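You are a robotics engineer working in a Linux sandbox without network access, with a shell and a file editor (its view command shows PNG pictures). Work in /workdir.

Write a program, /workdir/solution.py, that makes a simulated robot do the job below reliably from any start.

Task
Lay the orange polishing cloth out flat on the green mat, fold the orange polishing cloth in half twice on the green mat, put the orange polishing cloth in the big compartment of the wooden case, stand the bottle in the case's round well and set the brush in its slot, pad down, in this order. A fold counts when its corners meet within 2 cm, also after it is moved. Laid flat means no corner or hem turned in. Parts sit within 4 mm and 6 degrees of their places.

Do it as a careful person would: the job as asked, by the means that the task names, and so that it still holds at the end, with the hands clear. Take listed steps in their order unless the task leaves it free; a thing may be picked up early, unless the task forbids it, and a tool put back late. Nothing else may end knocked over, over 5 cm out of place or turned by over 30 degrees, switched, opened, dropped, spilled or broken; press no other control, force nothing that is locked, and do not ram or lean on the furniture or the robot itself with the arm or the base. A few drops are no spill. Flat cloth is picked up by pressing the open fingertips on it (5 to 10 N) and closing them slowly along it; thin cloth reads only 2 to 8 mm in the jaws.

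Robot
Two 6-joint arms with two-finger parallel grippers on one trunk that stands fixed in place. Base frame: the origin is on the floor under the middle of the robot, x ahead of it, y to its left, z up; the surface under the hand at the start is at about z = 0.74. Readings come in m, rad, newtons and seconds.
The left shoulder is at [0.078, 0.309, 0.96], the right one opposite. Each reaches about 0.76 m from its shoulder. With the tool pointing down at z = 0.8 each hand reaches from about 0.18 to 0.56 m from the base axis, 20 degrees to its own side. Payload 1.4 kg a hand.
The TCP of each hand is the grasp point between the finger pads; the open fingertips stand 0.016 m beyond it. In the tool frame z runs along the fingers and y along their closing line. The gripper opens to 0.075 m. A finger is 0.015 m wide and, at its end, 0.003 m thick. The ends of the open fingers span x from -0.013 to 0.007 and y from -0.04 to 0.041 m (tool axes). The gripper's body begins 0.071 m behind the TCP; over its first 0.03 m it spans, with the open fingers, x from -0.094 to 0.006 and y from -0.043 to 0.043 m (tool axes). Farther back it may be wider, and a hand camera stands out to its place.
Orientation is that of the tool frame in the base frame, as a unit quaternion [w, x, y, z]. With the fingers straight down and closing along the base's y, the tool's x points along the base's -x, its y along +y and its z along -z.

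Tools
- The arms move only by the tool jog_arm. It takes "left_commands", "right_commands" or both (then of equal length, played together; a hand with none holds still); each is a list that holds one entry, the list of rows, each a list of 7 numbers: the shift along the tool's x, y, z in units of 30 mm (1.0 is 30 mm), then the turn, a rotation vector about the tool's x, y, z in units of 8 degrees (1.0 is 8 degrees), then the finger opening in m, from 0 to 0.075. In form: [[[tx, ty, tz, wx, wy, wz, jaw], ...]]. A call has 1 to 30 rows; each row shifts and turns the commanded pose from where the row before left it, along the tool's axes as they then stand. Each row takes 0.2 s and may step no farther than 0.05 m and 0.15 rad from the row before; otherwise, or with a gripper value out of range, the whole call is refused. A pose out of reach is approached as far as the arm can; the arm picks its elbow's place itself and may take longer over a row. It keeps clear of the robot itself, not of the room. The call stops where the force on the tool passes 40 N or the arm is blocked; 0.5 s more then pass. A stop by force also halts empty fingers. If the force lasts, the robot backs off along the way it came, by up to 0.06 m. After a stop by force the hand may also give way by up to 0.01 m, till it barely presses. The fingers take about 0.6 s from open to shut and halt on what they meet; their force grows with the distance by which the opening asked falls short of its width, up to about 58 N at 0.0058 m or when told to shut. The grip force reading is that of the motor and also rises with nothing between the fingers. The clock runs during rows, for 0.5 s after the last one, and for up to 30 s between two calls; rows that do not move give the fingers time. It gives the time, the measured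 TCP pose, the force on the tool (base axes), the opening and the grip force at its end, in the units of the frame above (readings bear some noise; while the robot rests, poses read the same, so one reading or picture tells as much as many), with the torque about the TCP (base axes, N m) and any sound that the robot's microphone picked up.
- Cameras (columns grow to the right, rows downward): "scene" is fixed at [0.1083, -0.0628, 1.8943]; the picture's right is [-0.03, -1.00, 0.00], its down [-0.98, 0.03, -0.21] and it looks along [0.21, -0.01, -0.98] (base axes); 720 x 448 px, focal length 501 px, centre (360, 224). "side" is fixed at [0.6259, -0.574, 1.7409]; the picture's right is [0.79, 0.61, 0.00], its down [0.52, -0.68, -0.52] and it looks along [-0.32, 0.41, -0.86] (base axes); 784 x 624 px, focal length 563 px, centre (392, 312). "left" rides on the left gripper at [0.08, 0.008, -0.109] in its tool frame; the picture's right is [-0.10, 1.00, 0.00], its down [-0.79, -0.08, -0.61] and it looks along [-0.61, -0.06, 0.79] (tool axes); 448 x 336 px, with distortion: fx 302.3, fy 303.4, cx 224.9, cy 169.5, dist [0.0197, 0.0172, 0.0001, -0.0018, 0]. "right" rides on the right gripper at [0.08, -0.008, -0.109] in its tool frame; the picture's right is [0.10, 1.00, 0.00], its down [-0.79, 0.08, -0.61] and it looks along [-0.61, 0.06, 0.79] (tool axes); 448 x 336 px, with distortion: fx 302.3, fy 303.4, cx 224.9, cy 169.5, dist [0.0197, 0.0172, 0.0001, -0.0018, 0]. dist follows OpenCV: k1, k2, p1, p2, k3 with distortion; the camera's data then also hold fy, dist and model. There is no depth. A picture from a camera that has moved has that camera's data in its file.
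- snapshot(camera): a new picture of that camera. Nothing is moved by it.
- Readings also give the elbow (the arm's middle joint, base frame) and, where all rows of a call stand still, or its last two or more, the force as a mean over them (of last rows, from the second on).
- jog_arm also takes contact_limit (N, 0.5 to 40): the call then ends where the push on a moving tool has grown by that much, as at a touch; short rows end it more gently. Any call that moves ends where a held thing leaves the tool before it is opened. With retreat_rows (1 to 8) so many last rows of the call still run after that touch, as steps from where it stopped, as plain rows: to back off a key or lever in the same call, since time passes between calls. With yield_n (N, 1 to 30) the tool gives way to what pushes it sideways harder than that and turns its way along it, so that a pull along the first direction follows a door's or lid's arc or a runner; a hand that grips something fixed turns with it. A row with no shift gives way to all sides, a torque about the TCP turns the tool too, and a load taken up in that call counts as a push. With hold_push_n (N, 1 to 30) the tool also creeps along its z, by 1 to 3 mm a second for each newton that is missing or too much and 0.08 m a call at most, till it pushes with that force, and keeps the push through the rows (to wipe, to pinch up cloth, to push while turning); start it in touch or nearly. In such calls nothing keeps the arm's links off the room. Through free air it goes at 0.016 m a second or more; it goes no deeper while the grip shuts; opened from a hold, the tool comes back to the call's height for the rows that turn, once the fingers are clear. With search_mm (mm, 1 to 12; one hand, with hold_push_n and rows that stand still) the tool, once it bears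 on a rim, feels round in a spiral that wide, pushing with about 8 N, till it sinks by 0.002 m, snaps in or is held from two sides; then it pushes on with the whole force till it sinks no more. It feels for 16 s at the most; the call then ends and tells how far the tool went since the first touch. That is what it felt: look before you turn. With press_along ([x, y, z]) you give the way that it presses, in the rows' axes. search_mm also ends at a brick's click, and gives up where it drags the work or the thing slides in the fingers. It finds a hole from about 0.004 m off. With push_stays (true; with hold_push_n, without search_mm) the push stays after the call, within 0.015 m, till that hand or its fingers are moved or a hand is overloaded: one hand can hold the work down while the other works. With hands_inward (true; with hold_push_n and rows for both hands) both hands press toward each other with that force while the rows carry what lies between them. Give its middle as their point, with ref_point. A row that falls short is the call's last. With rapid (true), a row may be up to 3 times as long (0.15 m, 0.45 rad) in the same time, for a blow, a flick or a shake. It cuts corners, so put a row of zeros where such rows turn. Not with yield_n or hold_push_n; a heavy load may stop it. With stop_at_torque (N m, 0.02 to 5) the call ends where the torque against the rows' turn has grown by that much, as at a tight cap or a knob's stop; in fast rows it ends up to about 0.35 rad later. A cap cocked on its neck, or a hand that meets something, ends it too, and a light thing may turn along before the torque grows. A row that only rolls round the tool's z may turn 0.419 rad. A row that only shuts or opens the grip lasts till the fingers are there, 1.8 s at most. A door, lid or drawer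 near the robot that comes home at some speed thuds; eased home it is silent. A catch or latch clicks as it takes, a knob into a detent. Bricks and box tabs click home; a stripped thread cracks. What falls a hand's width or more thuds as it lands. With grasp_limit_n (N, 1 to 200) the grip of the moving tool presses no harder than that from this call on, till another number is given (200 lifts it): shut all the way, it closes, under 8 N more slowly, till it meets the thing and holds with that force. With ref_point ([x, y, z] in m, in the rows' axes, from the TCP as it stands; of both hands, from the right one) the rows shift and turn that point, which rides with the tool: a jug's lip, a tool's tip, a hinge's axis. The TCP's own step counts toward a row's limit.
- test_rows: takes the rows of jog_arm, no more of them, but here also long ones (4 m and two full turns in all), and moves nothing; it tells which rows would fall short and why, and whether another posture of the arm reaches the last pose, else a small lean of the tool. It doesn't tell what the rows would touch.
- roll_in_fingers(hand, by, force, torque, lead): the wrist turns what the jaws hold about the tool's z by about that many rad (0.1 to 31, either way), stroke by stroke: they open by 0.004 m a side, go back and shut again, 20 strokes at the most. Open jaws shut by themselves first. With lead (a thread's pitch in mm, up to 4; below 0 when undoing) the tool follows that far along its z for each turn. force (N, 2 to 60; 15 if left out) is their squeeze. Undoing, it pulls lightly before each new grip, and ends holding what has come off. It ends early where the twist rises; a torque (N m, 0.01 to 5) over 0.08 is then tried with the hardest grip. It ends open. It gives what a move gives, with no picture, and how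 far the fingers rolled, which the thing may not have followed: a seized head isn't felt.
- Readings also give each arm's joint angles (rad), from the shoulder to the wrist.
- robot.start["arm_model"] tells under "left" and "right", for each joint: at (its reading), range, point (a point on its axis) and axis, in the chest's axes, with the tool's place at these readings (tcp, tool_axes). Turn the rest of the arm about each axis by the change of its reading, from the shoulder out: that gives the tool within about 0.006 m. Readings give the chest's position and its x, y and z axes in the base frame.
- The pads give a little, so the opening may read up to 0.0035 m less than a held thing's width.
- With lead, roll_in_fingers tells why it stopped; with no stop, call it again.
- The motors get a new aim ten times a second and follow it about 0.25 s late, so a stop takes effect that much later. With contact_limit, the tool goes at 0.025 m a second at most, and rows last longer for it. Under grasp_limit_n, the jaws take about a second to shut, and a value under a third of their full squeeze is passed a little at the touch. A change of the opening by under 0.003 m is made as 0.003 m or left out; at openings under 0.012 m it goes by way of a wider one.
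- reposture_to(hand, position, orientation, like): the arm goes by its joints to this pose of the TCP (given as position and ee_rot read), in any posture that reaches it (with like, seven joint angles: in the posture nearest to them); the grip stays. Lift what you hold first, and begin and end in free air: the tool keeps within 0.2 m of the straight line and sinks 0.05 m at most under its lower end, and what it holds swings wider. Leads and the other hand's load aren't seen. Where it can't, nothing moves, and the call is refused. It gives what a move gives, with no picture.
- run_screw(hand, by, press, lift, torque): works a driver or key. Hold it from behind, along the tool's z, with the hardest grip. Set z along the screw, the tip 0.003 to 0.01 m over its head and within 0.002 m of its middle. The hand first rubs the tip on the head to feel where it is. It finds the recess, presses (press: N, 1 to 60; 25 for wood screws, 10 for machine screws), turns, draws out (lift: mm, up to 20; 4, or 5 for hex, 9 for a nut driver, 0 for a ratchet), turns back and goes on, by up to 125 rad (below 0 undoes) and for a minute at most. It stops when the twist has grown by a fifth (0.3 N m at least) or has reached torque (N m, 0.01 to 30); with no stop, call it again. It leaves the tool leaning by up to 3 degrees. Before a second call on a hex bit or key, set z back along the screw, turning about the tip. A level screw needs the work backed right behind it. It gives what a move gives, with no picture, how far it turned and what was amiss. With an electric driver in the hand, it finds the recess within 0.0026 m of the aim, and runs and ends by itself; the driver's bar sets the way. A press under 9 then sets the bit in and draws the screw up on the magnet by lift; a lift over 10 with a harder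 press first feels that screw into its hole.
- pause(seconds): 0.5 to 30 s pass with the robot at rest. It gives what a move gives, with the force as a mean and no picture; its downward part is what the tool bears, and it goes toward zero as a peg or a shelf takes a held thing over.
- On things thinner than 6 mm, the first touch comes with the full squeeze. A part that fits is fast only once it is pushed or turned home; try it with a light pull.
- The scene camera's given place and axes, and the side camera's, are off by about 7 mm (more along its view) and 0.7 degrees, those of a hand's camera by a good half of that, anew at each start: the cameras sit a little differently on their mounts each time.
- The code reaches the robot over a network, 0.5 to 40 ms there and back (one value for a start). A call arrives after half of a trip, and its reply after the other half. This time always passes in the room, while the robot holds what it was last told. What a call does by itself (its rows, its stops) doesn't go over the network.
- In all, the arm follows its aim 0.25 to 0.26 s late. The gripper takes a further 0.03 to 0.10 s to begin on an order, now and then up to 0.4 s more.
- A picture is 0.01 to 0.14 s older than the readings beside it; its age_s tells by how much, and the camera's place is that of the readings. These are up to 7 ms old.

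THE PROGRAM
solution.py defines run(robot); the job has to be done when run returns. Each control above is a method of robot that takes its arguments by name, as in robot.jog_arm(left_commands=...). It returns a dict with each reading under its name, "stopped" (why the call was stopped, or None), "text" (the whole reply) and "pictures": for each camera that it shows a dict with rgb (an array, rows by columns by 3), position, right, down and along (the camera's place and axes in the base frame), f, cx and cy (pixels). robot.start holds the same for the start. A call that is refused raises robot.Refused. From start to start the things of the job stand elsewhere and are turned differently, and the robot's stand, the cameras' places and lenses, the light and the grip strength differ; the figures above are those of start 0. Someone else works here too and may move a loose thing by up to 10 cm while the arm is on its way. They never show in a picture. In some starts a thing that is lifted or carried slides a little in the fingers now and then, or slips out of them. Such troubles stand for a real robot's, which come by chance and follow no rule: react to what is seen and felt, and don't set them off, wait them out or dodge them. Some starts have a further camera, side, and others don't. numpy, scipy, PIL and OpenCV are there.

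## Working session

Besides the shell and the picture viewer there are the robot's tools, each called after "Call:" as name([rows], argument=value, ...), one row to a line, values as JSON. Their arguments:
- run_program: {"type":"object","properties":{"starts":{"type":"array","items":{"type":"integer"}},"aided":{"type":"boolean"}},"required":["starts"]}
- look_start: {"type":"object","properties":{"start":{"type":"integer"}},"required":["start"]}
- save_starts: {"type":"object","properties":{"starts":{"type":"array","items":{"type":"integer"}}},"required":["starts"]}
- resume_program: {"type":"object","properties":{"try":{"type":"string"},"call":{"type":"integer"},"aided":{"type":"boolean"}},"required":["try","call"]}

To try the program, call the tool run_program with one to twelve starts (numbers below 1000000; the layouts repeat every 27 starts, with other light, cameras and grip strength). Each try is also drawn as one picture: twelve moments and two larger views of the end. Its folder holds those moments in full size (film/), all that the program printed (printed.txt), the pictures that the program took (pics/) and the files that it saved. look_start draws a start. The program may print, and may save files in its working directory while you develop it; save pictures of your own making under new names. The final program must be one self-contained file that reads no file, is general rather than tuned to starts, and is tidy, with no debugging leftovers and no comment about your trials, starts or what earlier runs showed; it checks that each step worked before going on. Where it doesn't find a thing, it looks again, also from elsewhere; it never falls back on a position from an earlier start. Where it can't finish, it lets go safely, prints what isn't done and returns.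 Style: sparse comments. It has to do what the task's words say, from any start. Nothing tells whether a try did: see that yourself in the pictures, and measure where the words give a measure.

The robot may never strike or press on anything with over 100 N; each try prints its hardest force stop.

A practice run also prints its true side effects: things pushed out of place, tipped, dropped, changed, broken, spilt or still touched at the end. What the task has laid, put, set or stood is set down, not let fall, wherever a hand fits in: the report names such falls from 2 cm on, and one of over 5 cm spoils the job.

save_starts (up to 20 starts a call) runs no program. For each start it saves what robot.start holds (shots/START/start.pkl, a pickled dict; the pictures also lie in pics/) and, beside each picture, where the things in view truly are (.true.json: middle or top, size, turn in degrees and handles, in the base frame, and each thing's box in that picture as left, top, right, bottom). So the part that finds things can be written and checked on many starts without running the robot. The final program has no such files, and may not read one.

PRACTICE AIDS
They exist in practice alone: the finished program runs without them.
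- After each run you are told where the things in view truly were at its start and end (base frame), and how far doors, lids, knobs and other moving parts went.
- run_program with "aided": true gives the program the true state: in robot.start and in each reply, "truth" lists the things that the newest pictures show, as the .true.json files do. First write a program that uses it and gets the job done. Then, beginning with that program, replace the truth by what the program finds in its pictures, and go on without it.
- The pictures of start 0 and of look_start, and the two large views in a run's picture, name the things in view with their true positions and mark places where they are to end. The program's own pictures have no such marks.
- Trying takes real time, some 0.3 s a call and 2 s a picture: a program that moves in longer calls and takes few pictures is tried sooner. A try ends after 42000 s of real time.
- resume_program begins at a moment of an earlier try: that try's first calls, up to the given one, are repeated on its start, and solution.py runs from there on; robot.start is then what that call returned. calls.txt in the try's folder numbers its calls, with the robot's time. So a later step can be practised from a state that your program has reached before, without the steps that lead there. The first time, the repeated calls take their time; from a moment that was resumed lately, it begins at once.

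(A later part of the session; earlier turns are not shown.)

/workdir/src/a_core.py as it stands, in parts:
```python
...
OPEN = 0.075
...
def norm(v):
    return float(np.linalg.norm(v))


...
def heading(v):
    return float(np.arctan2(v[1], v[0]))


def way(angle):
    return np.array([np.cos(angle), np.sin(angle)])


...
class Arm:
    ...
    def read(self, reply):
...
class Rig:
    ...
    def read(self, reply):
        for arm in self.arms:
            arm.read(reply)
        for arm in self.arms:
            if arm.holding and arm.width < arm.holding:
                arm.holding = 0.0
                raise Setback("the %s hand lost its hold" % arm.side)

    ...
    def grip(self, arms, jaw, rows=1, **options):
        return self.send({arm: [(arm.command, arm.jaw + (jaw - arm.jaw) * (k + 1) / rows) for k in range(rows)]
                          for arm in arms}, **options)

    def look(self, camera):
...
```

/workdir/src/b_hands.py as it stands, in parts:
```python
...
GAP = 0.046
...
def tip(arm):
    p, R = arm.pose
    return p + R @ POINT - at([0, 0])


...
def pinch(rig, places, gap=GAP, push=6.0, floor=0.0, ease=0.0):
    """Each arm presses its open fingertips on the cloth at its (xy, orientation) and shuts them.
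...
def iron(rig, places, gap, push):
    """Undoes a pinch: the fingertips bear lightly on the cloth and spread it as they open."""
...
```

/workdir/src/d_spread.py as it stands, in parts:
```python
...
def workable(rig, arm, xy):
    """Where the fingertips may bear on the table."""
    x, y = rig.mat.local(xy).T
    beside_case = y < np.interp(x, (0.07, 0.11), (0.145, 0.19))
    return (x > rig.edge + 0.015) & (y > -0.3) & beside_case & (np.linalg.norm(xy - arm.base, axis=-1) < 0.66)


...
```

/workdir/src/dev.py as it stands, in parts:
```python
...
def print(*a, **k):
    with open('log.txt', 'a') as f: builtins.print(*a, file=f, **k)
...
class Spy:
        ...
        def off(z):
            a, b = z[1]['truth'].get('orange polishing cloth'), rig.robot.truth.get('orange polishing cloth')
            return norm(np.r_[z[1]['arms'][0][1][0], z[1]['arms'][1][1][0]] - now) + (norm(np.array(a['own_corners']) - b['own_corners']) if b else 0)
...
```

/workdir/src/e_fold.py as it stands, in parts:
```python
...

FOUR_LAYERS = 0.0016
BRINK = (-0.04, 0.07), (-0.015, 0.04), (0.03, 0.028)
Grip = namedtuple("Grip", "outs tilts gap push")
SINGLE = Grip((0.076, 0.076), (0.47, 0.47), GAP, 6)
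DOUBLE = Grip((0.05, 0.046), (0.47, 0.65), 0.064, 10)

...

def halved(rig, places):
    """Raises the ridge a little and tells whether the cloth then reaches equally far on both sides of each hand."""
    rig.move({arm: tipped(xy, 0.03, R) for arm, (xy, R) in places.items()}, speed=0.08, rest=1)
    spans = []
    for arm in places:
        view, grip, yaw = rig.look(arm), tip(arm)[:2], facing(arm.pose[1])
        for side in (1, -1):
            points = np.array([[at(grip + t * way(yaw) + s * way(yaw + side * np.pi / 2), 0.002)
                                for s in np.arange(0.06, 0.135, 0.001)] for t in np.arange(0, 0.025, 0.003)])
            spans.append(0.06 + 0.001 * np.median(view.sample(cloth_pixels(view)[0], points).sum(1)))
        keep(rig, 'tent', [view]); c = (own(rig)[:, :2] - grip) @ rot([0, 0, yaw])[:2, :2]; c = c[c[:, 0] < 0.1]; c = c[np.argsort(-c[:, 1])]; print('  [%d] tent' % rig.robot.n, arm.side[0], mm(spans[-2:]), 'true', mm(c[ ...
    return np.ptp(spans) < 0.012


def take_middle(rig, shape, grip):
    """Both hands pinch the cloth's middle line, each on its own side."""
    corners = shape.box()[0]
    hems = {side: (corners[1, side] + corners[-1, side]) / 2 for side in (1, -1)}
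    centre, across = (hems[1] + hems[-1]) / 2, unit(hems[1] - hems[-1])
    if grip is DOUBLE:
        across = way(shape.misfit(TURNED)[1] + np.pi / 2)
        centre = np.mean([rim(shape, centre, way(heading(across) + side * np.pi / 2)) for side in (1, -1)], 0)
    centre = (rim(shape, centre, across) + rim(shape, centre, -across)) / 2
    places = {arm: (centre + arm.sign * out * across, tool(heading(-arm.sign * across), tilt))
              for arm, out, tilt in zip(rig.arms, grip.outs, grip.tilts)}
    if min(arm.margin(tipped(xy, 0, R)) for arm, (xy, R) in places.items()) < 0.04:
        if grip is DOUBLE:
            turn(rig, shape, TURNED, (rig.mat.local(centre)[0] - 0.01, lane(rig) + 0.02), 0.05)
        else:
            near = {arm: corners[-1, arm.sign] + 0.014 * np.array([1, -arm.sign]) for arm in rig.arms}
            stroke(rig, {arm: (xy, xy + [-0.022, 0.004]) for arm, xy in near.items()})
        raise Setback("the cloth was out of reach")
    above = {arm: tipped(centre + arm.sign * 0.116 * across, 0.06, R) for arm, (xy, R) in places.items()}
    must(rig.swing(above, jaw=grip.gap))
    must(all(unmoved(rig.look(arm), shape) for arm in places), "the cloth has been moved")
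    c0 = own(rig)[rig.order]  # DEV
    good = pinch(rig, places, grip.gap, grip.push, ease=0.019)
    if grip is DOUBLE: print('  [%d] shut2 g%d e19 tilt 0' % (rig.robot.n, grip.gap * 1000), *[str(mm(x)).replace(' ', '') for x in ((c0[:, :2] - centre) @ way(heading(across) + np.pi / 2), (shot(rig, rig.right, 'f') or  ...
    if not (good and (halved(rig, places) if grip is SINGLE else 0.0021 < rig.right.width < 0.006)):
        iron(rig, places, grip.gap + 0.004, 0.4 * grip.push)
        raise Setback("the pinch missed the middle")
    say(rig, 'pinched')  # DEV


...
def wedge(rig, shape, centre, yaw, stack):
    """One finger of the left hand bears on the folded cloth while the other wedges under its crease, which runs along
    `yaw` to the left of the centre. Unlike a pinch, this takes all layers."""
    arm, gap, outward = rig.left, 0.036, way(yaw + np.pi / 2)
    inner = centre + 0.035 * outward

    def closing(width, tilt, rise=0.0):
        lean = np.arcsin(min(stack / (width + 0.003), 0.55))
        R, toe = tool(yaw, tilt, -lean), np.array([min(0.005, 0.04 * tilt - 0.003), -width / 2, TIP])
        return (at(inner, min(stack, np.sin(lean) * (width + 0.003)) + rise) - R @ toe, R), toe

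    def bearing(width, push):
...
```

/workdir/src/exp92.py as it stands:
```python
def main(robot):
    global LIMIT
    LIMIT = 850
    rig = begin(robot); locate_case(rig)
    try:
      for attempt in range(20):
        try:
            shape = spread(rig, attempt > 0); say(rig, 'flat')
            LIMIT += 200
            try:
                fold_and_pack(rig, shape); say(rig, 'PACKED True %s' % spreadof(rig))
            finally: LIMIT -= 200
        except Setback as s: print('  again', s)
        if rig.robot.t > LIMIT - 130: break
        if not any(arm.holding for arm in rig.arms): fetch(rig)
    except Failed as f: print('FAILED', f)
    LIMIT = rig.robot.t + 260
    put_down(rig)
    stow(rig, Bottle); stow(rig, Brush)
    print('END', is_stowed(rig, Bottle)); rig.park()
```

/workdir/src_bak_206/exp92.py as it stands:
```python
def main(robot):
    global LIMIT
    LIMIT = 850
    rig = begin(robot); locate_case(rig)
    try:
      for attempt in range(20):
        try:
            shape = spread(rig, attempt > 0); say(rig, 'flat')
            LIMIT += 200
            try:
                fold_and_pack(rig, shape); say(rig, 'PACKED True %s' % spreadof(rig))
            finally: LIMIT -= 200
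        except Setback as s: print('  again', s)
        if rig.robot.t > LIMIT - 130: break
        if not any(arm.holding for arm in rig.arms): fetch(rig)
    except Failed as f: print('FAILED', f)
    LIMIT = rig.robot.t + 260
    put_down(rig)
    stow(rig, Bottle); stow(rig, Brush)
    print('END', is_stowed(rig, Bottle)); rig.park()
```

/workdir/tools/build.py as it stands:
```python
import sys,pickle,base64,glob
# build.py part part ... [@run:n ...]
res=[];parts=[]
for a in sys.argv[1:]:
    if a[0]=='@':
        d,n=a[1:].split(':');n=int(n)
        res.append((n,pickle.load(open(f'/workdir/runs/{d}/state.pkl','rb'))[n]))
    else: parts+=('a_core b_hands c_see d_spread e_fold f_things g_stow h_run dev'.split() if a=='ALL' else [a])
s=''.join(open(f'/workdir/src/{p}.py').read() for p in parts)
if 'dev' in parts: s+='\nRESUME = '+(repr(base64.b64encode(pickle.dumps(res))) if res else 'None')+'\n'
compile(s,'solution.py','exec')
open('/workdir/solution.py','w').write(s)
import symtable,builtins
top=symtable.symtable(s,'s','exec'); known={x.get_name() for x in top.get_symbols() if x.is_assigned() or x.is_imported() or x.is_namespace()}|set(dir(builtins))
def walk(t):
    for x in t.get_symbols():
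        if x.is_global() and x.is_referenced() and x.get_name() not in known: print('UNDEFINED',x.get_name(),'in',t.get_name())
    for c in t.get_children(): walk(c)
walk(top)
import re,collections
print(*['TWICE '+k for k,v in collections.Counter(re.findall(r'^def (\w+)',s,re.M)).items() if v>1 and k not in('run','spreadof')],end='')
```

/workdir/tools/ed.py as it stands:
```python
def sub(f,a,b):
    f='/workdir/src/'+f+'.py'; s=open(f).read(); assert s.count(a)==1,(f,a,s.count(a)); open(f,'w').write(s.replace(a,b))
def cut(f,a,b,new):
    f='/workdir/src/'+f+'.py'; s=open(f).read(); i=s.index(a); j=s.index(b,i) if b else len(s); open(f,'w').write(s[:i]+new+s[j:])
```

```bash
cd /workdir && cat > tools/f5.py <<'E'
import sys,re,glob
import numpy as np
rows=[]
for pat in sys.argv[1:]:
  for d in sorted(glob.glob('/workdir/runs/'+pat)):
    t={}; n=0
    for l in open(d+'/log.txt'):
        m=re.match(r'.*tent (\w) \[(\d+), (\d+)\] true \[(-?\d+), (-?\d+)\]',l)
        if m: t[m.group(1)]=list(map(int,m.groups()[1:])); n+=0.5
        m=re.match(r'.*free1 +\S+ \[\[(-?\d+),(-?\d+),-?\d+\],\[(-?\d+),(-?\d+),-?\d+\],\[(-?\d+),(-?\d+)',l)
        if m and len(t)==2:
            g=list(map(int,m.groups())); print(d.split('/')[-1],n,t['l'],t['r'],(g[0],g[1]),(g[2]-g[4],g[3]-g[5])); t={}; n=0
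E
python3 tools/f5.py '204_*' '205_*'
```

```text
204_start10 5.0 [104, 107, 103, -103] [105, 109, 105, -102] (-8, -2) (-1, 1)
204_start12 1.0 [108, 106, 106, -106] [108, 105, 107, -104] (-6, 0) (-3, 0)
204_start14 1.0 [107, 109, 108, -109] [110, 106, 101, -104] (-5, -3) (-3, 3)
204_start2 1.0 [106, 108, 105, -106] [107, 107, 104, -107] (-3, 8) (-22, 9)
204_start2 1.0 [107, 107, 102, -103] [102, 101, 97, -94] (-2, -7) (5, -9)
204_start27 1.0 [106, 104, 105, -105] [106, 104, 105, -104] (-5, -2) (-1, 3)
204_start28 1.0 [106, 105, 107, -102] [109, 105, 103, -104] (-12, -6) (0, 3)
204_start28 1.0 [110, 111, 107, -102] [107, 110, 104, -100] (-4, -2) (-6, -1)
204_start30 1.0 [106, 103, 104, -100] [107, 105, 105, -105] (3, -4) (-1, 1)
204_start35 2.0 [106, 105, 103, -103] [105, 105, 106, -104] (-4, -4) (-4, 0)
205_start54 1.0 [107, 107, 106, -98] [105, 106, 104, -105] (4, -14) (4, 0)
205_start55 1.0 [107, 98, 105, -106] [106, 105, 105, -104] (-15, 2) (-15, -1)
205_start55 1.0 [104, 105, 107, -105] [104, 105, 105, -104] (2, 3) (-7, 13)
205_start57 1.0 [106, 105, 107, -102] [106, 108, 106, -101] (3, 5) (-14, 6)
205_start57 1.0 [106, 110, 106, -103] [105, 107, 101, -102] (0, 0) (1, 1)
205_start59 1.0 [110, 101, 102, -102] [107, 105, 103, -104] (-9, 13) (-8, 1)
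205_start60 1.0 [107, 108, 105, -105] [105, 105, 103, -106] (-5, -4) (-2, -3)
205_start62 1.0 [106, 106, 99, -104] [105, 105, 104, -101] (-9, 10) (-16, 4)
205_start62 1.0 [105, 107, 108, -104] [104, 106, 107, -104] (-4, 2) (-7, 1)
205_start62 1.0 [106, 103, 108, -98] [102, 108, 104, -102] (0, -6) (0, 0)
205_start63 1.0 [105, 107, 105, -105] [103, 107, 106, -102] (-8, 5) (-5, 3)
205_start63 1.0 [103, 106, 106, -101] [105, 108, 104, -104] (-8, -6) (1, -3)
205_start66 1.0 [109, 101, 109, -97] [106, 105, 105, -104] (2, 6) (-1, 1)
205_start66 1.0 [106, 107, 100, -106] [108, 108, 102, -103] (-4, -3) (-2, -3)
```

```bash
cd /workdir && python3 - <<'E'
exec(open('tools/ed.py').read())
sub('d_spread', '''    return (x > rig.edge + 0.015) & (y > -0.3) & beside_case & (np.linalg.norm(xy - arm.base, axis=-1) < 0.66)''',
'''    past_trunk = (xy[:, 0] > 0.33) | (arm.sign * xy[:, 1] > 0.03)
    in_reach = np.linalg.norm(xy - arm.base, axis=1) < 0.66
    return (x > rig.edge + 0.015) & (y > -0.3) & beside_case & past_trunk & in_reach''')
sub('e_fold','''Grip = namedtuple("Grip", "outs tilts gap push")
SINGLE = Grip((0.076, 0.076), (0.47, 0.47), GAP, 6)
DOUBLE = Grip((0.05, 0.046), (0.47, 0.65), 0.064, 10)''','''Grip = namedtuple("Grip", "outs tilts gap push lead")
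SINGLE = Grip((0.076, 0.076), (0.47, 0.47), GAP, 6, 0.0025)
DOUBLE = Grip((0.05, 0.046), (0.47, 0.65), OPEN, 10, 0.0015)''')
sub('e_fold','def halved(rig, places):','def halved(rig, places, lead):')
sub('e_fold','rig.look(arm), tip(arm)[:2], facing','rig.look(arm), tip(arm)[:2] + lead, facing')
sub('e_fold','''np.arange(0.06, 0.135, 0.001)]''','''np.arange(0.05, 0.135, 0.001)]''')
sub('e_fold','''spans.append(0.06 + 0.001''','''spans.append(0.05 + 0.001''')
sub('e_fold','''    places = {arm: (centre + arm.sign * out * across,''','''    lead = grip.lead * way(heading(across) - np.pi / 2)
    places = {arm: (centre - lead + arm.sign * out * across,''')
sub('e_fold','''    good = pinch(rig, places, grip.gap, grip.push, ease=0.019)
''','''    push = grip.push
    if grip is DOUBLE: push = VAR['push'][VAR['n'] % len(VAR['push'])]; VAR['n'] += 1  # DEV
    good = pinch(rig, places, grip.gap, push, ease=0.019)
''')
sub('e_fold',"(rig.robot.n, grip.gap * 1000), *[","(rig.robot.n, grip.gap * 100000 + push), *[")
sub('e_fold','''    if not (good and (halved(rig, places) if grip is SINGLE else 0.0021 < rig.right.width < 0.006)):
        iron(rig, places, grip.gap + 0.004, 0.4 * grip.push)''','''    if not (good and (halved(rig, places, lead) if grip is SINGLE else 0.0021 < rig.right.width < 0.006 and (halved(rig, places, lead) or True))):
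        iron(rig, places, min(grip.gap + 0.004, OPEN), 0.4 * grip.push)''')
sub('e_fold',"FOUR_LAYERS = 0.0016","FOUR_LAYERS = 0.0021\nVAR = {'push': (10, 16), 'n': 0}  # DEV")
sub('e_fold',"rig.left, 0.036, way","rig.left, 0.048, way")
E
sed -i 's/    rig = begin(robot); locate_case(rig)/    rig = begin(robot); locate_case(rig); VAR["n"] = int(rig.mat.centre[0] * 1e5)/' src/exp92.py
python3 tools/build.py $(cat tools/ALL) exp92; cat tools/dry9.py | head -30; python3 tools/dry9.py 2>&1 | tail -8
```

```text
exec(open('/workdir/tools/dry0.py').read())
def rel(rig,name,*a): say(rig,name)
def take_middle(rig,shape,g):
    rig.swing({a:tipped(rig.mat.point(-0.02,lane(rig)+a.sign*o),0.03,tool(-a.sign*np.pi/2,t)) for a,o,t in zip(rig.arms,g.outs,g.tilts)}); cur.clear()
for m in MATS:
    rig=setup(m); rig.edge=-0.185
    turn_strip(rig,Sh(rig.mat.point(-0.06,lane(rig)),0,STRIP)); rig.park(); cur.clear()
    fold_twice(rig,None); rig.park(); say(rig,'park')
    turn_square(rig,Sh(rig.mat.point(-0.06,lane(rig)),0,SQUARE))
    builtins.print(m,' '.join('%s %.2f/%d%s'%(w.strip()[:2],min(a,b),1000*c,'' if d else '!') for w,a,b,c,d in log),*notes)
(0.425, -0.055) tu 0.35/300 ha 0.55/27 fr 0.38/30! pa 0.31/73 tu 0.35/300
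(0.525, -0.105) tu 0.35/373 ha 0.18/27 fr 0.12/30 pa 0.24/79 tu 0.35/373
(0.475, -0.005) tu 0.34/296 ha 0.72/27 fr 0.30/30 pa 0.31/73 tu 0.34/296
(0.525, -0.055) tu 0.34/325 ha 0.35/27 fr 0.12/30 pa 0.25/76 tu 0.34/325
(0.475, -0.055) tu 0.34/315 ha 0.66/27 fr 0.24/30 pa 0.31/73 tu 0.34/315
(0.425, -0.105) tu 0.37/348 ha 0.48/27 fr 0.28/30! pa 0.31/73 tu 0.37/348
(0.425, -0.005) tu 0.34/281 ha 0.59/27 fr 0.43/30! pa 0.31/73 tu 0.34/281
(0.575, -0.055) tu 0.12/340 ha 0.08/43 fr 0.12/52 pa 0.16/97 tu 0.21/340
```

Call:
run_program(starts=[81,83,84,85,86,87,89,90,93,95,97,102], aided=true)

```text
start 81: the program ran to its end; ended at 908 s after 554 calls; force stops 0; side effects: none; picture: runs/210_start81/film.png
truly, at the start (base frame, m): orange polishing cloth middle [0.447, -0.444, 0.756], its own corners [[0.411, -0.342, 0.741], [0.452, -0.416, 0.741], [0.53, -0.51, 0.741], [0.487, -0.414, 0.741]], 26% lying open; green mat top [0.475, -0.155, 0.74], turned -90.0 degrees; big compartment of the wooden case top [0.435, 0.198, 0.75], turned -90.0 degrees; cleaner bottle middle [0.5, 0.435, 0.789], turned -43.0 degrees; record brush middle [0.399, 0.332, 0.76], turned -81.0 degrees; cleaning job tray middle [0.435, 0.21, 0.747], turned -90.0 degrees; wooden case middle [0.435, 0.168, 0.758], turned -90.0 degrees
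truly, at the end (base frame, m): orange polishing cloth middle [0.434, 0.207, 0.754], its own corners [[0.483, 0.134, 0.755], [0.482, 0.14, 0.751], [0.497, 0.158, 0.752], [0.473, 0.132, 0.759]], 27% lying open; green mat top [0.475, -0.155, 0.74], turned -90.0 degrees; big compartment of the wooden case top [0.433, 0.198, 0.75], turned -90.0 degrees; cleaner bottle middle [0.488, 0.082, 0.799], turned -86.0 degrees; record brush middle [0.405, 0.083, 0.765], turned -90.0 degrees; cleaning job tray middle [0.435, 0.21, 0.747], turned -90.0 degrees; wooden case middle [0.433, 0.168, 0.758], turned -90.0 degrees
truly, parts that move: channel one fader slides from 0 (shut) to 70 (open) mm: 0 at the start, 0 to 0 on the way, 0 at the end

start 83: the program ran to its end; ended at 1054 s after 646 calls; force stops 0; side effects: none; picture: runs/210_start83/film.png
truly, at the start (base frame, m): orange polishing cloth middle [0.508, -0.236, 0.757], its own corners [[0.471, -0.147, 0.741], [0.516, -0.216, 0.741], [0.597, -0.288, 0.741], [0.5, -0.174, 0.776]], 23% lying open; green mat top [0.525, -0.005, 0.74], turned -90.0 degrees; big compartment of the wooden case top [0.485, 0.348, 0.75], turned -90.0 degrees; cleaner bottle middle [0.54, 0.547, 0.789], turned 124.0 degrees; record brush middle [0.449, 0.482, 0.76], turned -81.0 degrees; cleaning job tray middle [0.485, 0.36, 0.747], turned -90.0 degrees; wooden case middle [0.485, 0.318, 0.758], turned -90.0 degrees
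truly, at the end (base frame, m): orange polishing cloth middle [0.48, 0.013, 0.744], its own corners [[0.551, -0.033, 0.745], [0.55, -0.032, 0.744], [0.53, -0.046, 0.754], [0.516, -0.055, 0.752]], 27% lying open; green mat top [0.525, -0.005, 0.74], turned -90.0 degrees; big compartment of the wooden case top [0.479, 0.345, 0.75], turned -90.0 degrees; cleaner bottle middle [0.535, 0.23, 0.799], turned 90.0 degrees; record brush middle [0.451, 0.23, 0.765], turned -90.0 degrees; cleaning job tray middle [0.485, 0.36, 0.747], turned -90.0 degrees; wooden case middle [0.479, 0.315, 0.758], turned -90.0 degrees; channel one fader middle [0.485, -0.648, 0.789], slid to 0.0 (shut 0.0, open 0.07); channel two fader middle [0.481, -0.678, 0.789], slid to 0.008 (shut 0.0, open 0.07); channel three fader middle [0.466, -0.705, 0.789], slid to 0.004 (shut 0.0, open 0.07); channel four fader middle [0.451, -0.731, 0.789], slid to 0.0 (shut 0.0, open 0.07); channel five fader middle [0.447, -0.762, 0.789], slid to 0.008 (shut 0.0, open 0.07); channel six fader middle [0.432, -0.788, 0.789], slid to 0.004 (shut 0.0, open 0.07)
truly, parts that move: channel one fader slides from 0 (shut) to 70 (open) mm: 0 at the start, 0 to 0 on the way, 0 at the end; channel two fader slides from 0 (shut) to 70 (open) mm: 8 at the start, 8 to 8 on the way, 8 at the end; channel three fader slides from 0 (shut) to 70 (open) mm: 4 at the start, 4 to 4 on the way, 4 at the end; channel four fader slides from 0 (shut) to 70 (open) mm: 0 at the start, 0 to 0 on the way, 0 at the end; channel five fader slides from 0 (shut) to 70 (open) mm: 8 at the start, 8 to 8 on the way, 8 at the end; channel six fader slides from 0 (shut) to 70 (open) mm: 4 at the start, 4 to 4 on the way, 4 at the end

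start 84: the program ran to its end; ended at 1062 s after 643 calls; force stops 0; side effects: none; picture: runs/210_start84/film.png
truly, at the start (base frame, m): orange polishing cloth middle [0.541, -0.464, 0.759], its own corners [[0.508, -0.372, 0.741], [0.549, -0.44, 0.741], [0.622, -0.532, 0.741], [0.56, -0.426, 0.76]], 24% lying open; green mat top [0.525, -0.155, 0.74], turned -90.0 degrees; big compartment of the wooden case top [0.485, 0.198, 0.75], turned -90.0 degrees; cleaner bottle middle [0.576, 0.42, 0.789], turned 148.0 degrees; record brush middle [0.449, 0.332, 0.76], turned -81.0 degrees; cleaning job tray middle [0.485, 0.21, 0.747], turned -90.0 degrees; wooden case middle [0.485, 0.168, 0.758], turned -90.0 degrees
truly, at the end (base frame, m): orange polishing cloth middle [0.485, 0.208, 0.753], its own corners [[0.545, 0.173, 0.762], [0.548, 0.144, 0.75], [0.544, 0.136, 0.756], [0.551, 0.167, 0.752]], 28% lying open; green mat top [0.525, -0.155, 0.74], turned -90.0 degrees; big compartment of the wooden case top [0.482, 0.198, 0.75], turned -91.0 degrees; cleaner bottle middle [0.537, 0.083, 0.799], turned 110.0 degrees; record brush middle [0.454, 0.083, 0.765], turned -91.0 degrees; cleaning job tray middle [0.485, 0.21, 0.747], turned -90.0 degrees; wooden case middle [0.482, 0.168, 0.758], turned -91.0 degrees
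truly, parts that move: channel one fader slides from 0 (shut) to 70 (open) mm: 0 at the start, 0 to 0 on the way, 0 at the end; channel two fader slides from 0 (shut) to 70 (open) mm: 8 at the start, 8 to 8 on the way, 8 at the end; channel three fader slides from 0 (shut) to 70 (open) mm: 4 at the start, 4 to 4 on the way, 4 at the end; channel four fader slides from 0 (shut) to 70 (open) mm: 0 at the start, 0 to 0 on the way, 0 at the end; channel five fader slides from 0 (shut) to 70 (open) mm: 8 at the start, 8 to 8 on the way, 8 at the end; channel six fader slides from 0 (shut) to 70 (open) mm: 4 at the start, 4 to 4 on the way, 4 at the end; instrument amplifier gain knob turns from -135 (shut) to 135 (open) degrees: 40 at the start, 40 to 40 on the way, 40 at the end

start 85: the program ran to its end; ended at 935 s after 547 calls; force stops 0; side effects: none; picture: runs/210_start85/film.png
truly, at the start (base frame, m): orange polishing cloth middle [0.378, -0.489, 0.755], its own corners [[0.387, -0.373, 0.741], [0.389, -0.451, 0.741], [0.441, -0.556, 0.741], [0.405, -0.584, 0.741]], 24% lying open; green mat top [0.475, -0.155, 0.74], turned -90.0 degrees; big compartment of the wooden case top [0.435, 0.198, 0.75], turned -90.0 degrees; cleaner bottle middle [0.5, 0.448, 0.789], turned -172.0 degrees; record brush middle [0.399, 0.332, 0.76], turned -81.0 degrees; cleaning job tray middle [0.435, 0.21, 0.747], turned -90.0 degrees; wooden case middle [0.435, 0.168, 0.758], turned -90.0 degrees
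truly, at the end (base frame, m): orange polishing cloth middle [0.485, -0.126, 0.743], its own corners [[0.631, -0.03, 0.741], [0.544, -0.24, 0.741], [0.403, -0.219, 0.741], [0.384, 0.011, 0.745]], 85% lying open; green mat top [0.475, -0.155, 0.74], turned -90.0 degrees; big compartment of the wooden case top [0.433, 0.198, 0.75], turned -91.0 degrees; cleaner bottle middle [0.489, 0.083, 0.799], turned 141.0 degrees; record brush middle [0.405, 0.083, 0.765], turned -91.0 degrees; cleaning job tray middle [0.435, 0.21, 0.747], turned -90.0 degrees; wooden case middle [0.433, 0.168, 0.758], turned -91.0 degrees; channel one fader middle [0.434, -0.797, 0.789], slid to 0.0 (shut 0.0, open 0.07)
truly, parts that move: channel one fader slides from 0 (shut) to 70 (open) mm: 0 at the start, 0 to 0 on the way, 0 at the end; channel two fader slides from 0 (shut) to 70 (open) mm: 8 at the start, 8 to 8 on the way, 8 at the end; channel three fader slides from 0 (shut) to 70 (open) mm: 4 at the start, 4 to 4 on the way, 4 at the end; channel four fader slides from 0 (shut) to 70 (open) mm: 0 at the start, 0 to 0 on the way, 0 at the end; channel five fader slides from 0 (shut) to 70 (open) mm: 8 at the start, 8 to 8 on the way, 8 at the end; channel six fader slides from 0 (shut) to 70 (open) mm: 4 at the start, 4 to 4 on the way, 4 at the end; effect fader slides from 0 (shut) to 70 (open) mm: 0 at the start, 0 to 0 on the way, 0 at the end; rack amplifier master knob turns from -135 (shut) to 135 (open) degrees: 60 at the start, 60 to 60 on the way, 60 at the end

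start 86: the program ran to its end; ended at 876 s after 557 calls; force stops 0; side effects: none; picture: runs/210_start86/film.png
truly, at the start (base frame, m): orange polishing cloth middle [0.467, -0.252, 0.757], its own corners [[0.46, -0.149, 0.741], [0.478, -0.227, 0.741], [0.525, -0.346, 0.741], [0.504, -0.221, 0.75]], 23% lying open; green mat top [0.475, 0.045, 0.74], turned -90.0 degrees; big compartment of the wooden case top [0.435, 0.398, 0.75], turned -90.0 degrees; cleaner bottle middle [0.495, 0.646, 0.789], turned -20.0 degrees; record brush middle [0.399, 0.532, 0.76], turned -81.0 degrees; cleaning job tray middle [0.435, 0.41, 0.747], turned -90.0 degrees; wooden case middle [0.435, 0.368, 0.758], turned -90.0 degrees
truly, at the end (base frame, m): orange polishing cloth middle [0.436, 0.016, 0.743], its own corners [[0.491, -0.059, 0.741], [0.499, -0.033, 0.741], [0.501, -0.029, 0.741], [0.497, -0.045, 0.743]], 28% lying open; green mat top [0.475, 0.045, 0.74], turned -90.0 degrees; big compartment of the wooden case top [0.432, 0.398, 0.75], turned -91.0 degrees; cleaner bottle middle [0.486, 0.283, 0.799], turned -61.0 degrees; record brush middle [0.402, 0.283, 0.765], turned -91.0 degrees; cleaning job tray middle [0.435, 0.41, 0.747], turned -90.0 degrees; wooden case middle [0.431, 0.368, 0.758], turned -91.0 degrees; channel one fader middle [0.435, -0.597, 0.789], slid to 0.0 (shut 0.0, open 0.07); channel two fader middle [0.431, -0.628, 0.789], slid to 0.008 (shut 0.0, open 0.07); channel three fader middle [0.416, -0.655, 0.789], slid to 0.004 (shut 0.0, open 0.07); channel four fader middle [0.401, -0.681, 0.789], slid to 0.0 (shut 0.0, open 0.07); channel five fader middle [0.397, -0.712, 0.789], slid to 0.008 (shut 0.0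, open 0.07); channel six fader middle [0.382, -0.738, 0.789], slid to 0.004 (shut 0.0, open 0.07); effect fader middle [0.367, -0.764, 0.789], slid to 0.0 (shut 0.0, open 0.07); group fader middle [0.354, -0.796, 0.789], slid to 0.0 (shut 0.0, open 0.07); mixer effect mute button middle [0.385, -0.79, 0.787], slid to -0.0 (shut 0.0, open 0.002)
truly, parts that move: channel one fader slides from 0 (shut) to 70 (open) mm: 0 at the start, 0 to 0 on the way, 0 at the end; channel two fader slides from 0 (shut) to 70 (open) mm: 8 at the start, 8 to 8 on the way, 8 at the end; channel three fader slides from 0 (shut) to 70 (open) mm: 4 at the start, 4 to 4 on the way, 4 at the end; channel four fader slides from 0 (shut) to 70 (open) mm: 0 at the start, 0 to 0 on the way, 0 at the end; channel five fader slides from 0 (shut) to 70 (open) mm: 8 at the start, 8 to 8 on the way, 8 at the end; channel six fader slides from 0 (shut) to 70 (open) mm: 4 at the start, 4 to 4 on the way, 4 at the end; effect fader slides from 0 (shut) to 70 (open) mm: 0 at the start, 0 to 0 on the way, 0 at the end; group fader slides from 0 (shut) to 70 (open) mm: 0 at the start, 0 to 0 on the way, 0 at the end

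start 87: the program ran to its end; ended at 930 s after 568 calls; force stops 0; side effects: none; picture: runs/210_start87/film.png
truly, at the start (base frame, m): orange polishing cloth middle [0.467, -0.399, 0.757], its own corners [[0.415, -0.306, 0.741], [0.476, -0.368, 0.741], [0.572, -0.44, 0.741], [0.403, -0.442, 0.741]], 30% lying open; green mat top [0.475, -0.105, 0.74], turned -90.0 degrees; big compartment of the wooden case top [0.435, 0.248, 0.75], turned -90.0 degrees; cleaner bottle middle [0.499, 0.487, 0.789], turned 25.0 degrees; record brush middle [0.399, 0.382, 0.76], turned -81.0 degrees; cleaning job tray middle [0.435, 0.26, 0.747], turned -90.0 degrees; wooden case middle [0.435, 0.218, 0.758], turned -90.0 degrees
truly, at the end (base frame, m): orange polishing cloth middle [0.441, -0.067, 0.745], its own corners [[0.493, -0.132, 0.743], [0.5, -0.119, 0.741], [0.49, -0.135, 0.741], [0.493, -0.135, 0.742]], 25% lying open; green mat top [0.475, -0.105, 0.74], turned -90.0 degrees; big compartment of the wooden case top [0.432, 0.247, 0.75], turned -91.0 degrees; cleaner bottle middle [0.485, 0.132, 0.799], turned -20.0 degrees; record brush middle [0.402, 0.133, 0.765], turned -91.0 degrees; cleaning job tray middle [0.435, 0.26, 0.747], turned -90.0 degrees; wooden case middle [0.431, 0.218, 0.758], turned -91.0 degrees; channel one fader middle [0.434, -0.747, 0.789], slid to 0.0 (shut 0.0, open 0.07); channel two fader middle [0.431, -0.778, 0.789], slid to 0.008 (shut 0.0, open 0.07); channel three fader middle [0.416, -0.805, 0.789], slid to 0.004 (shut 0.0, open 0.07)
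truly, parts that move: channel one fader slides from 0 (shut) to 70 (open) mm: 0 at the start, 0 to 0 on the way, 0 at the end; channel two fader slides from 0 (shut) to 70 (open) mm: 8 at the start, 8 to 8 on the way, 8 at the end; channel three fader slides from 0 (shut) to 70 (open) mm: 4 at the start, 4 to 4 on the way, 4 at the end

start 89: the program ran to its end; ended at 1009 s after 582 calls; force stops 0; side effects: none; picture: runs/210_start89/film.png
truly, at the start (base frame, m): orange polishing cloth middle [0.462, -0.385, 0.754], its own corners [[0.44, -0.281, 0.741], [0.469, -0.356, 0.741], [0.56, -0.476, 0.741], [0.374, -0.395, 0.741]], 35% lying open; green mat top [0.425, -0.055, 0.74], turned -90.0 degrees; big compartment of the wooden case top [0.385, 0.298, 0.75], turned -90.0 degrees; cleaner bottle middle [0.453, 0.543, 0.789], turned -13.0 degrees; record brush middle [0.349, 0.432, 0.76], turned -81.0 degrees; cleaning job tray middle [0.385, 0.31, 0.747], turned -90.0 degrees; wooden case middle [0.385, 0.268, 0.758], turned -90.0 degrees
truly, at the end (base frame, m): orange polishing cloth middle [0.384, -0.012, 0.743], its own corners [[0.443, -0.069, 0.741], [0.445, -0.066, 0.741], [0.443, -0.077, 0.748], [0.442, -0.075, 0.747]], 27% lying open; green mat top [0.425, -0.055, 0.74], turned -90.0 degrees; big compartment of the wooden case top [0.383, 0.297, 0.75], turned -91.0 degrees; cleaner bottle middle [0.436, 0.181, 0.799], turned -60.0 degrees; record brush middle [0.353, 0.182, 0.765], turned -91.0 degrees; cleaning job tray middle [0.385, 0.31, 0.747], turned -90.0 degrees; wooden case middle [0.382, 0.267, 0.758], turned -91.0 degrees; channel one fader middle [0.384, -0.697, 0.789], slid to 0.0 (shut 0.0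, open 0.07); channel two fader middle [0.381, -0.728, 0.789], slid to 0.008 (shut 0.0, open 0.07); channel three fader middle [0.366, -0.755, 0.789], slid to 0.004 (shut 0.0, open 0.07); channel four fader middle [0.351, -0.781, 0.789], slid to 0.0 (shut 0.0, open 0.07)
truly, parts that move: channel one fader slides from 0 (shut) to 70 (open) mm: 0 at the start, 0 to 0 on the way, 0 at the end; channel two fader slides from 0 (shut) to 70 (open) mm: 8 at the start, 8 to 8 on the way, 8 at the end; channel three fader slides from 0 (shut) to 70 (open) mm: 4 at the start, 4 to 4 on the way, 4 at the end; channel four fader slides from 0 (shut) to 70 (open) mm: 0 at the start, 0 to 0 on the way, 0 at the end

start 90: the program ran to its end; ended at 1049 s after 620 calls; force stops 0; side effects: none; picture: runs/210_start90/film.png
truly, at the start (base frame, m): orange polishing cloth middle [0.479, -0.374, 0.756], its own corners [[0.497, -0.263, 0.741], [0.505, -0.345, 0.741], [0.541, -0.465, 0.741], [0.406, -0.353, 0.741]], 30% lying open; green mat top [0.525, -0.105, 0.74], turned -90.0 degrees; big compartment of the wooden case top [0.485, 0.248, 0.75], turned -90.0 degrees; cleaner bottle middle [0.486, 0.496, 0.789], turned -94.0 degrees; record brush middle [0.449, 0.382, 0.76], turned -81.0 degrees; cleaning job tray middle [0.485, 0.26, 0.747], turned -90.0 degrees; wooden case middle [0.485, 0.218, 0.758], turned -90.0 degrees
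truly, at the end (base frame, m): orange polishing cloth middle [0.506, -0.075, 0.748], its own corners [[0.432, 0.074, 0.741], [0.593, -0.039, 0.741], [0.46, -0.128, 0.777], [0.604, -0.061, 0.76]], 40% lying open; green mat top [0.525, -0.105, 0.74], turned -90.0 degrees; big compartment of the wooden case top [0.485, 0.248, 0.75], turned -90.0 degrees; cleaner bottle middle [0.485, 0.497, 0.789], turned -93.0 degrees; record brush middle [0.449, 0.382, 0.76], turned -81.0 degrees; cleaning job tray middle [0.485, 0.26, 0.747], turned -90.0 degrees; wooden case middle [0.485, 0.218, 0.758], turned -90.0 degrees; channel one fader middle [0.484, -0.748, 0.789], slid to 0.0 (shut 0.0, open 0.07)
truly, parts that move: channel one fader slides from 0 (shut) to 70 (open) mm: 0 at the start, 0 to 0 on the way, 0 at the end

start 93: the program ran to its end; ended at 941 s after 538 calls; force stops 0; side effects: none; picture: runs/210_start93/film.png
truly, at the start (base frame, m): orange polishing cloth middle [0.416, -0.271, 0.757], its own corners [[0.419, -0.165, 0.741], [0.416, -0.246, 0.741], [0.467, -0.361, 0.741], [0.456, -0.253, 0.741]], 25% lying open; green mat top [0.475, -0.005, 0.74], turned -90.0 degrees; big compartment of the wooden case top [0.435, 0.348, 0.75], turned -90.0 degrees; cleaner bottle middle [0.471, 0.583, 0.789], turned -25.0 degrees; record brush middle [0.399, 0.482, 0.76], turned -81.0 degrees; cleaning job tray middle [0.435, 0.36, 0.747], turned -90.0 degrees; wooden case middle [0.435, 0.318, 0.758], turned -90.0 degrees
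truly, at the end (base frame, m): orange polishing cloth middle [0.45, -0.005, 0.745], its own corners [[0.287, 0.001, 0.742], [0.465, -0.177, 0.743], [0.446, -0.024, 0.741], [0.471, 0.122, 0.742]], 77% lying open; green mat top [0.475, -0.005, 0.74], turned -90.0 degrees; big compartment of the wooden case top [0.433, 0.349, 0.75], turned -91.0 degrees; cleaner bottle middle [0.487, 0.232, 0.799], turned -69.0 degrees; record brush middle [0.403, 0.233, 0.765], turned -91.0 degrees; cleaning job tray middle [0.435, 0.36, 0.747], turned -90.0 degrees; wooden case middle [0.432, 0.319, 0.758], turned -91.0 degrees; channel one fader middle [0.435, -0.647, 0.789], slid to 0.0 (shut 0.0, open 0.07); channel two fader middle [0.431, -0.678, 0.789], slid to 0.008 (shut 0.0, open 0.07); channel three fader middle [0.416, -0.704, 0.789], slid to 0.004 (shut 0.0, open 0.07); channel four fader middle [0.401, -0.731, 0.789], slid to 0.0 (shut 0.0, open 0.07); channel five fader middle [0.397, -0.762, 0.789], slid to 0.008 (shut 0.0, open 0.07); channel six fader middle [0.382, -0.788, 0.789], slid to 0.004 (shut 0.0, open 0.07)
truly, parts that move: channel one fader slides from 0 (shut) to 70 (open) mm: 0 at the start, 0 to 0 on the way, 0 at the end; channel two fader slides from 0 (shut) to 70 (open) mm: 8 at the start, 8 to 8 on the way, 8 at the end; channel three fader slides from 0 (shut) to 70 (open) mm: 4 at the start, 4 to 4 on the way, 4 at the end; channel four fader slides from 0 (shut) to 70 (open) mm: 0 at the start, 0 to 0 on the way, 0 at the end; channel five fader slides from 0 (shut) to 70 (open) mm: 8 at the start, 8 to 8 on the way, 8 at the end; channel six fader slides from 0 (shut) to 70 (open) mm: 4 at the start, 4 to 4 on the way, 4 at the end

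start 95: the program ran to its end; ended at 1009 s after 654 calls; force stops 0; side effects: none; picture: runs/210_start95/film.png
truly, at the start (base frame, m): orange polishing cloth middle [0.465, -0.309, 0.757], its own corners [[0.476, -0.193, 0.741], [0.47, -0.289, 0.741], [0.515, -0.383, 0.744], [0.474, -0.254, 0.773]], 24% lying open; green mat top [0.525, -0.055, 0.74], turned -90.0 degrees; big compartment of the wooden case top [0.485, 0.298, 0.75], turned -90.0 degrees; cleaner bottle middle [0.523, 0.543, 0.789], turned -73.0 degrees; record brush middle [0.449, 0.432, 0.76], turned -81.0 degrees; cleaning job tray middle [0.485, 0.31, 0.747], turned -90.0 degrees; wooden case middle [0.485, 0.268, 0.758], turned -90.0 degrees
truly, at the end (base frame, m): orange polishing cloth middle [0.487, 0.314, 0.753], its own corners [[0.55, 0.257, 0.751], [0.551, 0.253, 0.751], [0.542, 0.25, 0.751], [0.553, 0.272, 0.753]], 27% lying open; green mat top [0.525, -0.055, 0.74], turned -90.0 degrees; big compartment of the wooden case top [0.479, 0.309, 0.75], turned -90.0 degrees; cleaner bottle middle [0.535, 0.194, 0.799], turned -113.0 degrees; record brush middle [0.452, 0.193, 0.765], turned -90.0 degrees; cleaning job tray middle [0.485, 0.31, 0.747], turned -90.0 degrees; wooden case middle [0.479, 0.279, 0.758], turned -90.0 degrees; channel one fader middle [0.484, -0.698, 0.789], slid to 0.0 (shut 0.0, open 0.07); channel two fader middle [0.481, -0.728, 0.789], slid to 0.008 (shut 0.0, open 0.07); channel three fader middle [0.466, -0.755, 0.789], slid to 0.004 (shut 0.0, open 0.07); channel four fader middle [0.451, -0.781, 0.789], slid to 0.0 (shut 0.0, open 0.07)
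truly, parts that move: channel one fader slides from 0 (shut) to 70 (open) mm: 0 at the start, 0 to 0 on the way, 0 at the end; channel two fader slides from 0 (shut) to 70 (open) mm: 8 at the start, 8 to 8 on the way, 8 at the end; channel three fader slides from 0 (shut) to 70 (open) mm: 4 at the start, 4 to 4 on the way, 4 at the end; channel four fader slides from 0 (shut) to 70 (open) mm: 0 at the start, 0 to 0 on the way, 0 at the end

start 97: the program ran to its end; ended at 833 s after 509 calls; force stops 0; side effects: none; picture: runs/210_start97/film.png
truly, at the start (base frame, m): orange polishing cloth middle [0.426, -0.453, 0.755], its own corners [[0.398, -0.351, 0.741], [0.427, -0.417, 0.741], [0.521, -0.516, 0.741], [0.377, -0.472, 0.741]], 26% lying open; green mat top [0.425, -0.105, 0.74], turned -90.0 degrees; big compartment of the wooden case top [0.385, 0.248, 0.75], turned -90.0 degrees; cleaner bottle middle [0.449, 0.489, 0.789], turned -152.0 degrees; record brush middle [0.349, 0.382, 0.76], turned -81.0 degrees; cleaning job tray middle [0.385, 0.26, 0.747], turned -90.0 degrees; wooden case middle [0.385, 0.218, 0.758], turned -90.0 degrees
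truly, at the end (base frame, m): orange polishing cloth middle [0.382, -0.061, 0.745], its own corners [[0.418, -0.144, 0.745], [0.442, -0.116, 0.741], [0.444, -0.116, 0.745], [0.445, -0.113, 0.741]], 29% lying open; green mat top [0.425, -0.105, 0.74], turned -90.0 degrees; big compartment of the wooden case top [0.382, 0.247, 0.75], turned -90.0 degrees; cleaner bottle middle [0.436, 0.132, 0.799], turned 158.0 degrees; record brush middle [0.353, 0.132, 0.765], turned -91.0 degrees; cleaning job tray middle [0.385, 0.26, 0.747], turned -90.0 degrees; wooden case middle [0.382, 0.217, 0.758], turned -90.0 degrees; channel one fader middle [0.384, -0.747, 0.789], slid to 0.0 (shut 0.0, open 0.07); channel two fader middle [0.381, -0.778, 0.789], slid to 0.008 (shut 0.0, open 0.07); channel three fader middle [0.366, -0.805, 0.789], slid to 0.004 (shut 0.0, open 0.07)
truly, parts that move: channel one fader slides from 0 (shut) to 70 (open) mm: 0 at the start, 0 to 0 on the way, 0 at the end; channel two fader slides from 0 (shut) to 70 (open) mm: 8 at the start, 8 to 8 on the way, 8 at the end; channel three fader slides from 0 (shut) to 70 (open) mm: 4 at the start, 4 to 4 on the way, 4 at the end; channel four fader slides from 0 (shut) to 70 (open) mm: 0 at the start, 0 to 0 on the way, 0 at the end

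start 102: the program ran to its end; ended at 940 s after 516 calls; force stops 0; side effects: none; picture: runs/210_start102/film.png
truly, at the start (base frame, m): orange polishing cloth middle [0.498, -0.327, 0.757], its own corners [[0.483, -0.223, 0.741], [0.485, -0.309, 0.741], [0.556, -0.415, 0.741], [0.536, -0.292, 0.741]], 26% lying open; green mat top [0.575, -0.055, 0.74], turned -90.0 degrees; big compartment of the wooden case top [0.535, 0.298, 0.75], turned -90.0 degrees; cleaner bottle middle [0.585, 0.518, 0.789], turned -89.0 degrees; record brush middle [0.499, 0.432, 0.76], turned -81.0 degrees; cleaning job tray middle [0.535, 0.31, 0.747], turned -90.0 degrees; wooden case middle [0.535, 0.268, 0.758], turned -90.0 degrees
truly, at the end (base frame, m): orange polishing cloth middle [0.505, -0.076, 0.742], its own corners [[0.634, 0.034, 0.742], [0.398, 0.049, 0.765], [0.386, -0.18, 0.75], [0.624, -0.208, 0.741]], 91% lying open; green mat top [0.575, -0.055, 0.74], turned -90.0 degrees; big compartment of the wooden case top [0.531, 0.298, 0.75], turned -91.0 degrees; cleaner bottle middle [0.585, 0.181, 0.799], turned -126.0 degrees; record brush middle [0.502, 0.182, 0.765], turned -91.0 degrees; cleaning job tray middle [0.535, 0.31, 0.747], turned -90.0 degrees; wooden case middle [0.531, 0.268, 0.758], turned -91.0 degrees; channel one fader middle [0.534, -0.698, 0.789], slid to 0.0 (shut 0.0, open 0.07)
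truly, parts that move: channel one fader slides from 0 (shut) to 70 (open) mm: 0 at the start, 0 to 0 on the way, 0 at the end; channel two fader slides from 0 (shut) to 70 (open) mm: 8 at the start, 8 to 8 on the way, 8 at the end; channel three fader slides from 0 (shut) to 70 (open) mm: 4 at the start, 4 to 4 on the way, 4 at the end; channel four fader slides from 0 (shut) to 70 (open) mm: 0 at the start, 0 to 0 on the way, 0 at the end; channel five fader slides from 0 (shut) to 70 (open) mm: 8 at the start, 8 to 8 on the way, 8 at the end; channel six fader slides from 0 (shut) to 70 (open) mm: 4 at the start, 4 to 4 on the way, 4 at the end
```

```bash
cd /workdir && cat > tools/f4.py <<'E'
import sys,re,glob
for d in sorted(glob.glob('/workdir/runs/'+sys.argv[1])):
    o=[]; sk=[]; two=False
    for l in open(d+'/log.txt'):
        l=l.strip()
        if 'free area' in l: sk=[]; two=False
        if 'shut2' in l: two=True
        if 'stretch misfit' in l: sk.append(l.split('skew ')[1].split()[0])
        m=re.match(r'.*tent (\w) \[(\d+), (\d+)\]',l)
        if m and two: o.append('%s%s/%s'%m.groups())
        for pat,f in ((r'\[(\d+) (\d+)s\] flat','\n  flat@{0},{1}s'),(r'.*free1 +\S+ \[\[(-?\d+),(-?\d+),-?\d+\],\[(-?\d+),(-?\d+),-?\d+\],\[(-?\d+),(-?\d+)',None),
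            (r'.*shut2 g\d*(\d\d) \S+ tilt \S+ \S+ (\S+) \S+ w (\d+)','p{0} {1} w{2}'),(r'.*free2 +(\d+)\S+ \[\[(-?\d+,-?\d+),-?\d+\],\[(-?\d+,-?\d+),-?\d+\],\[(-?\d+,-?\d+)','SQ{0} ({1})({2})({3})'),(r'.*wedged \S+ (w\d+) +(\d+)','{0}:{1}'),(r'bay (\d+)\S+ (\d+) (\[.*?\]) (.*)','BAY{0} m{1}'),
            (r'square (\d+)\S+ (\d+) (.*)','MAT{0} m{1} {2}'),(r'setback (\S+) the cloth was out','!far'),(r'setback (?!pack)(\S+) (?!the cloth was out)(.{,16})','!{1}'),(r'EXC \S+ (.{,50})','EXC {0}'),(r'! stopped (\d+) row \d+ (.{,50})','STOP{0} {1}'),(r'again the (.{,16})','AGAIN({0})')):
            m=re.match(pat,l)
            if m and f is None: g=list(map(int,m.groups())); o.append('off(%d,%d)(%d,%d)'%(g[0],g[1],g[2]-g[4],g[3]-g[5]))
            elif m and 'dev limit' not in l and 'left the tool' not in l: o.append(f.format(*m.groups()).replace(', ',','))
    print(d.split('/')[-1],*o)
E
python3 tools/f4.py '210_*' | cut -c1-330
```

```text
210_start102
210_start81 
  flat@160,273s off(-2,5)(-4,5) p16 [-29,-30,42,39] w2329 l91/98 r74/88 SQ17 (1,-5)(9,1)(16,-5) MAT18 m14 [133,132] w28:13 BAY23 m8 AGAIN(cloth does not l) 
  flat@404,680s off(-2,-1)(-1,4) p10 [-20,-26,33,33] w2327 l89/80 r96/88 SQ22 (17,-14)(19,-10)(12,-12) MAT28 m10 [141,133] w28:33 BAY36 m9 AGAIN(cloth does not l)
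210_start83 
  flat@264,456s off(-11,0)(-6,9) !the cloth has be !the cloth has be !the cloth has be !the cloth has be AGAIN(hands did not ge) 
  flat@475,792s off(-3,6)(-6,1) p10 [-20,-26,37,37] w2730 l90/86 r90/91 SQ41 (7,-15)(18,-36)(17,-37) MAT41 m17 [137,144] AGAIN(corners do not m)
210_start84 
  flat@144,215s off(0,7)(-6,9) p10 [-27,-32,31,25] w2327 l90/96 r87/101 SQ21 (0,-1)(15,1)(0,15) MAT21 m22 [134,138] AGAIN(corners do not m) 
  flat@460,775s off(5,-2)(-1,12) !far p16 [-24,-24,29,26] w2803 !the pinch missed p10 [-26,-31,28,22] w2727 l91/78 r88/103 SQ23 (7,3)(3,-10)(-12,7) MAT22 m7 [141,135] w38:27 BAY37 m10
210_start85 
  flat@298,526s off(-5,2)(-5,1) p16 [-25,-22,40,30] w2525 l90/96 r98/99 SQ21 (-2,-2)(12,-5)(-5,8) MAT21 m17 [134,134] AGAIN(corners do not m)
210_start86 
  flat@186,311s off(-2,-2)(-1,-3) p10 [-21,-33,30,29] w2428 l89/94 r93/94 SQ39 (10,-2)(38,-8)(35,-7) MAT39 m15 [133,145] w31:24 BAY30 m11 
  flat@424,682s off(-3,-2)(-4,0) p16 [-25,-34,28,29] w2427 l87/93 r84/93 SQ31 (15,-7)(29,-11)(25,-9) MAT32 m16 [145,133] AGAIN(corners do not m)
210_start87 
  flat@203,345s off(-1,1)(-5,4) p16 [-41,-37,34,35] w2332 l92/108 r91/89 SQ7 (1,-1)(6,-3)(4,-6) MAT7 m17 [133,133] AGAIN(corners do not m) 
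  flat@438,733s off(0,0)(-2,1) p10 [-36,-37,34,31] w4238 l91/95 r96/87 SQ19 (1,1)(17,-4)(-1,3) MAT19 m22 [125,138] AGAIN(corners do not m)
210_start89 STOP120 (left hand): the arm was blocked (arm near the oth 
  flat@264,472s off(-1,-2)(-4,4) p16 [-38,-31,36,36] w2325 l95/90 r95/90 SQ22 (-2,2)(5,-16)(0,-20) MAT23 m22 [135,145] AGAIN(corners do not m) 
  flat@453,799s off(-4,1)(-4,3) p10 [-31,-31,39,38] w2531 l90/96 r84/93 SQ10 (-1,-3)(9,-4)(7,-2) MAT11 m22 [134,134] AGAIN(corners do not m)
210_start90 
  flat@249,418s off(5,2)(-5,3) p16 [-30,-31,39,39] w2428 l96/102 r92/88 SQ14 (2,3)(13,-5)(4,3) MAT13 m19 [139,130] AGAIN(corners do not m) EXC the bottle would not go into its place []
210_start93 
  flat@192,304s off(-5,-1)(1,-3) p16 [-19,-24,31,33] w2932 l88/94 r104/91 SQ33 (16,-8)(30,-13)(26,-12) MAT33 m21 [149,131] AGAIN(corners do not m)
210_start95 STOP107 (left hand): the arm was blocked (arm near the oth STOP147 (left hand): the arm was blocked (arm near the oth 
  flat@494,763s off(-7,-7)(2,-5) !far p10 [-25,-29,35,30] w2626 l91/95 r105/95 SQ26 (14,-8)(24,-9)(16,-6) MAT25 m15 [135,143] w26:22 BAY25 m6
210_start97 
  flat@362,626s off(0,5)(-8,8) p16 [-31,-34,31,12] w2426 l94/95 r93/110 SQ42 (-1,-3)(4,-4)(-27,24) MAT41 m19 [156,130] AGAIN(corners do not m)
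```

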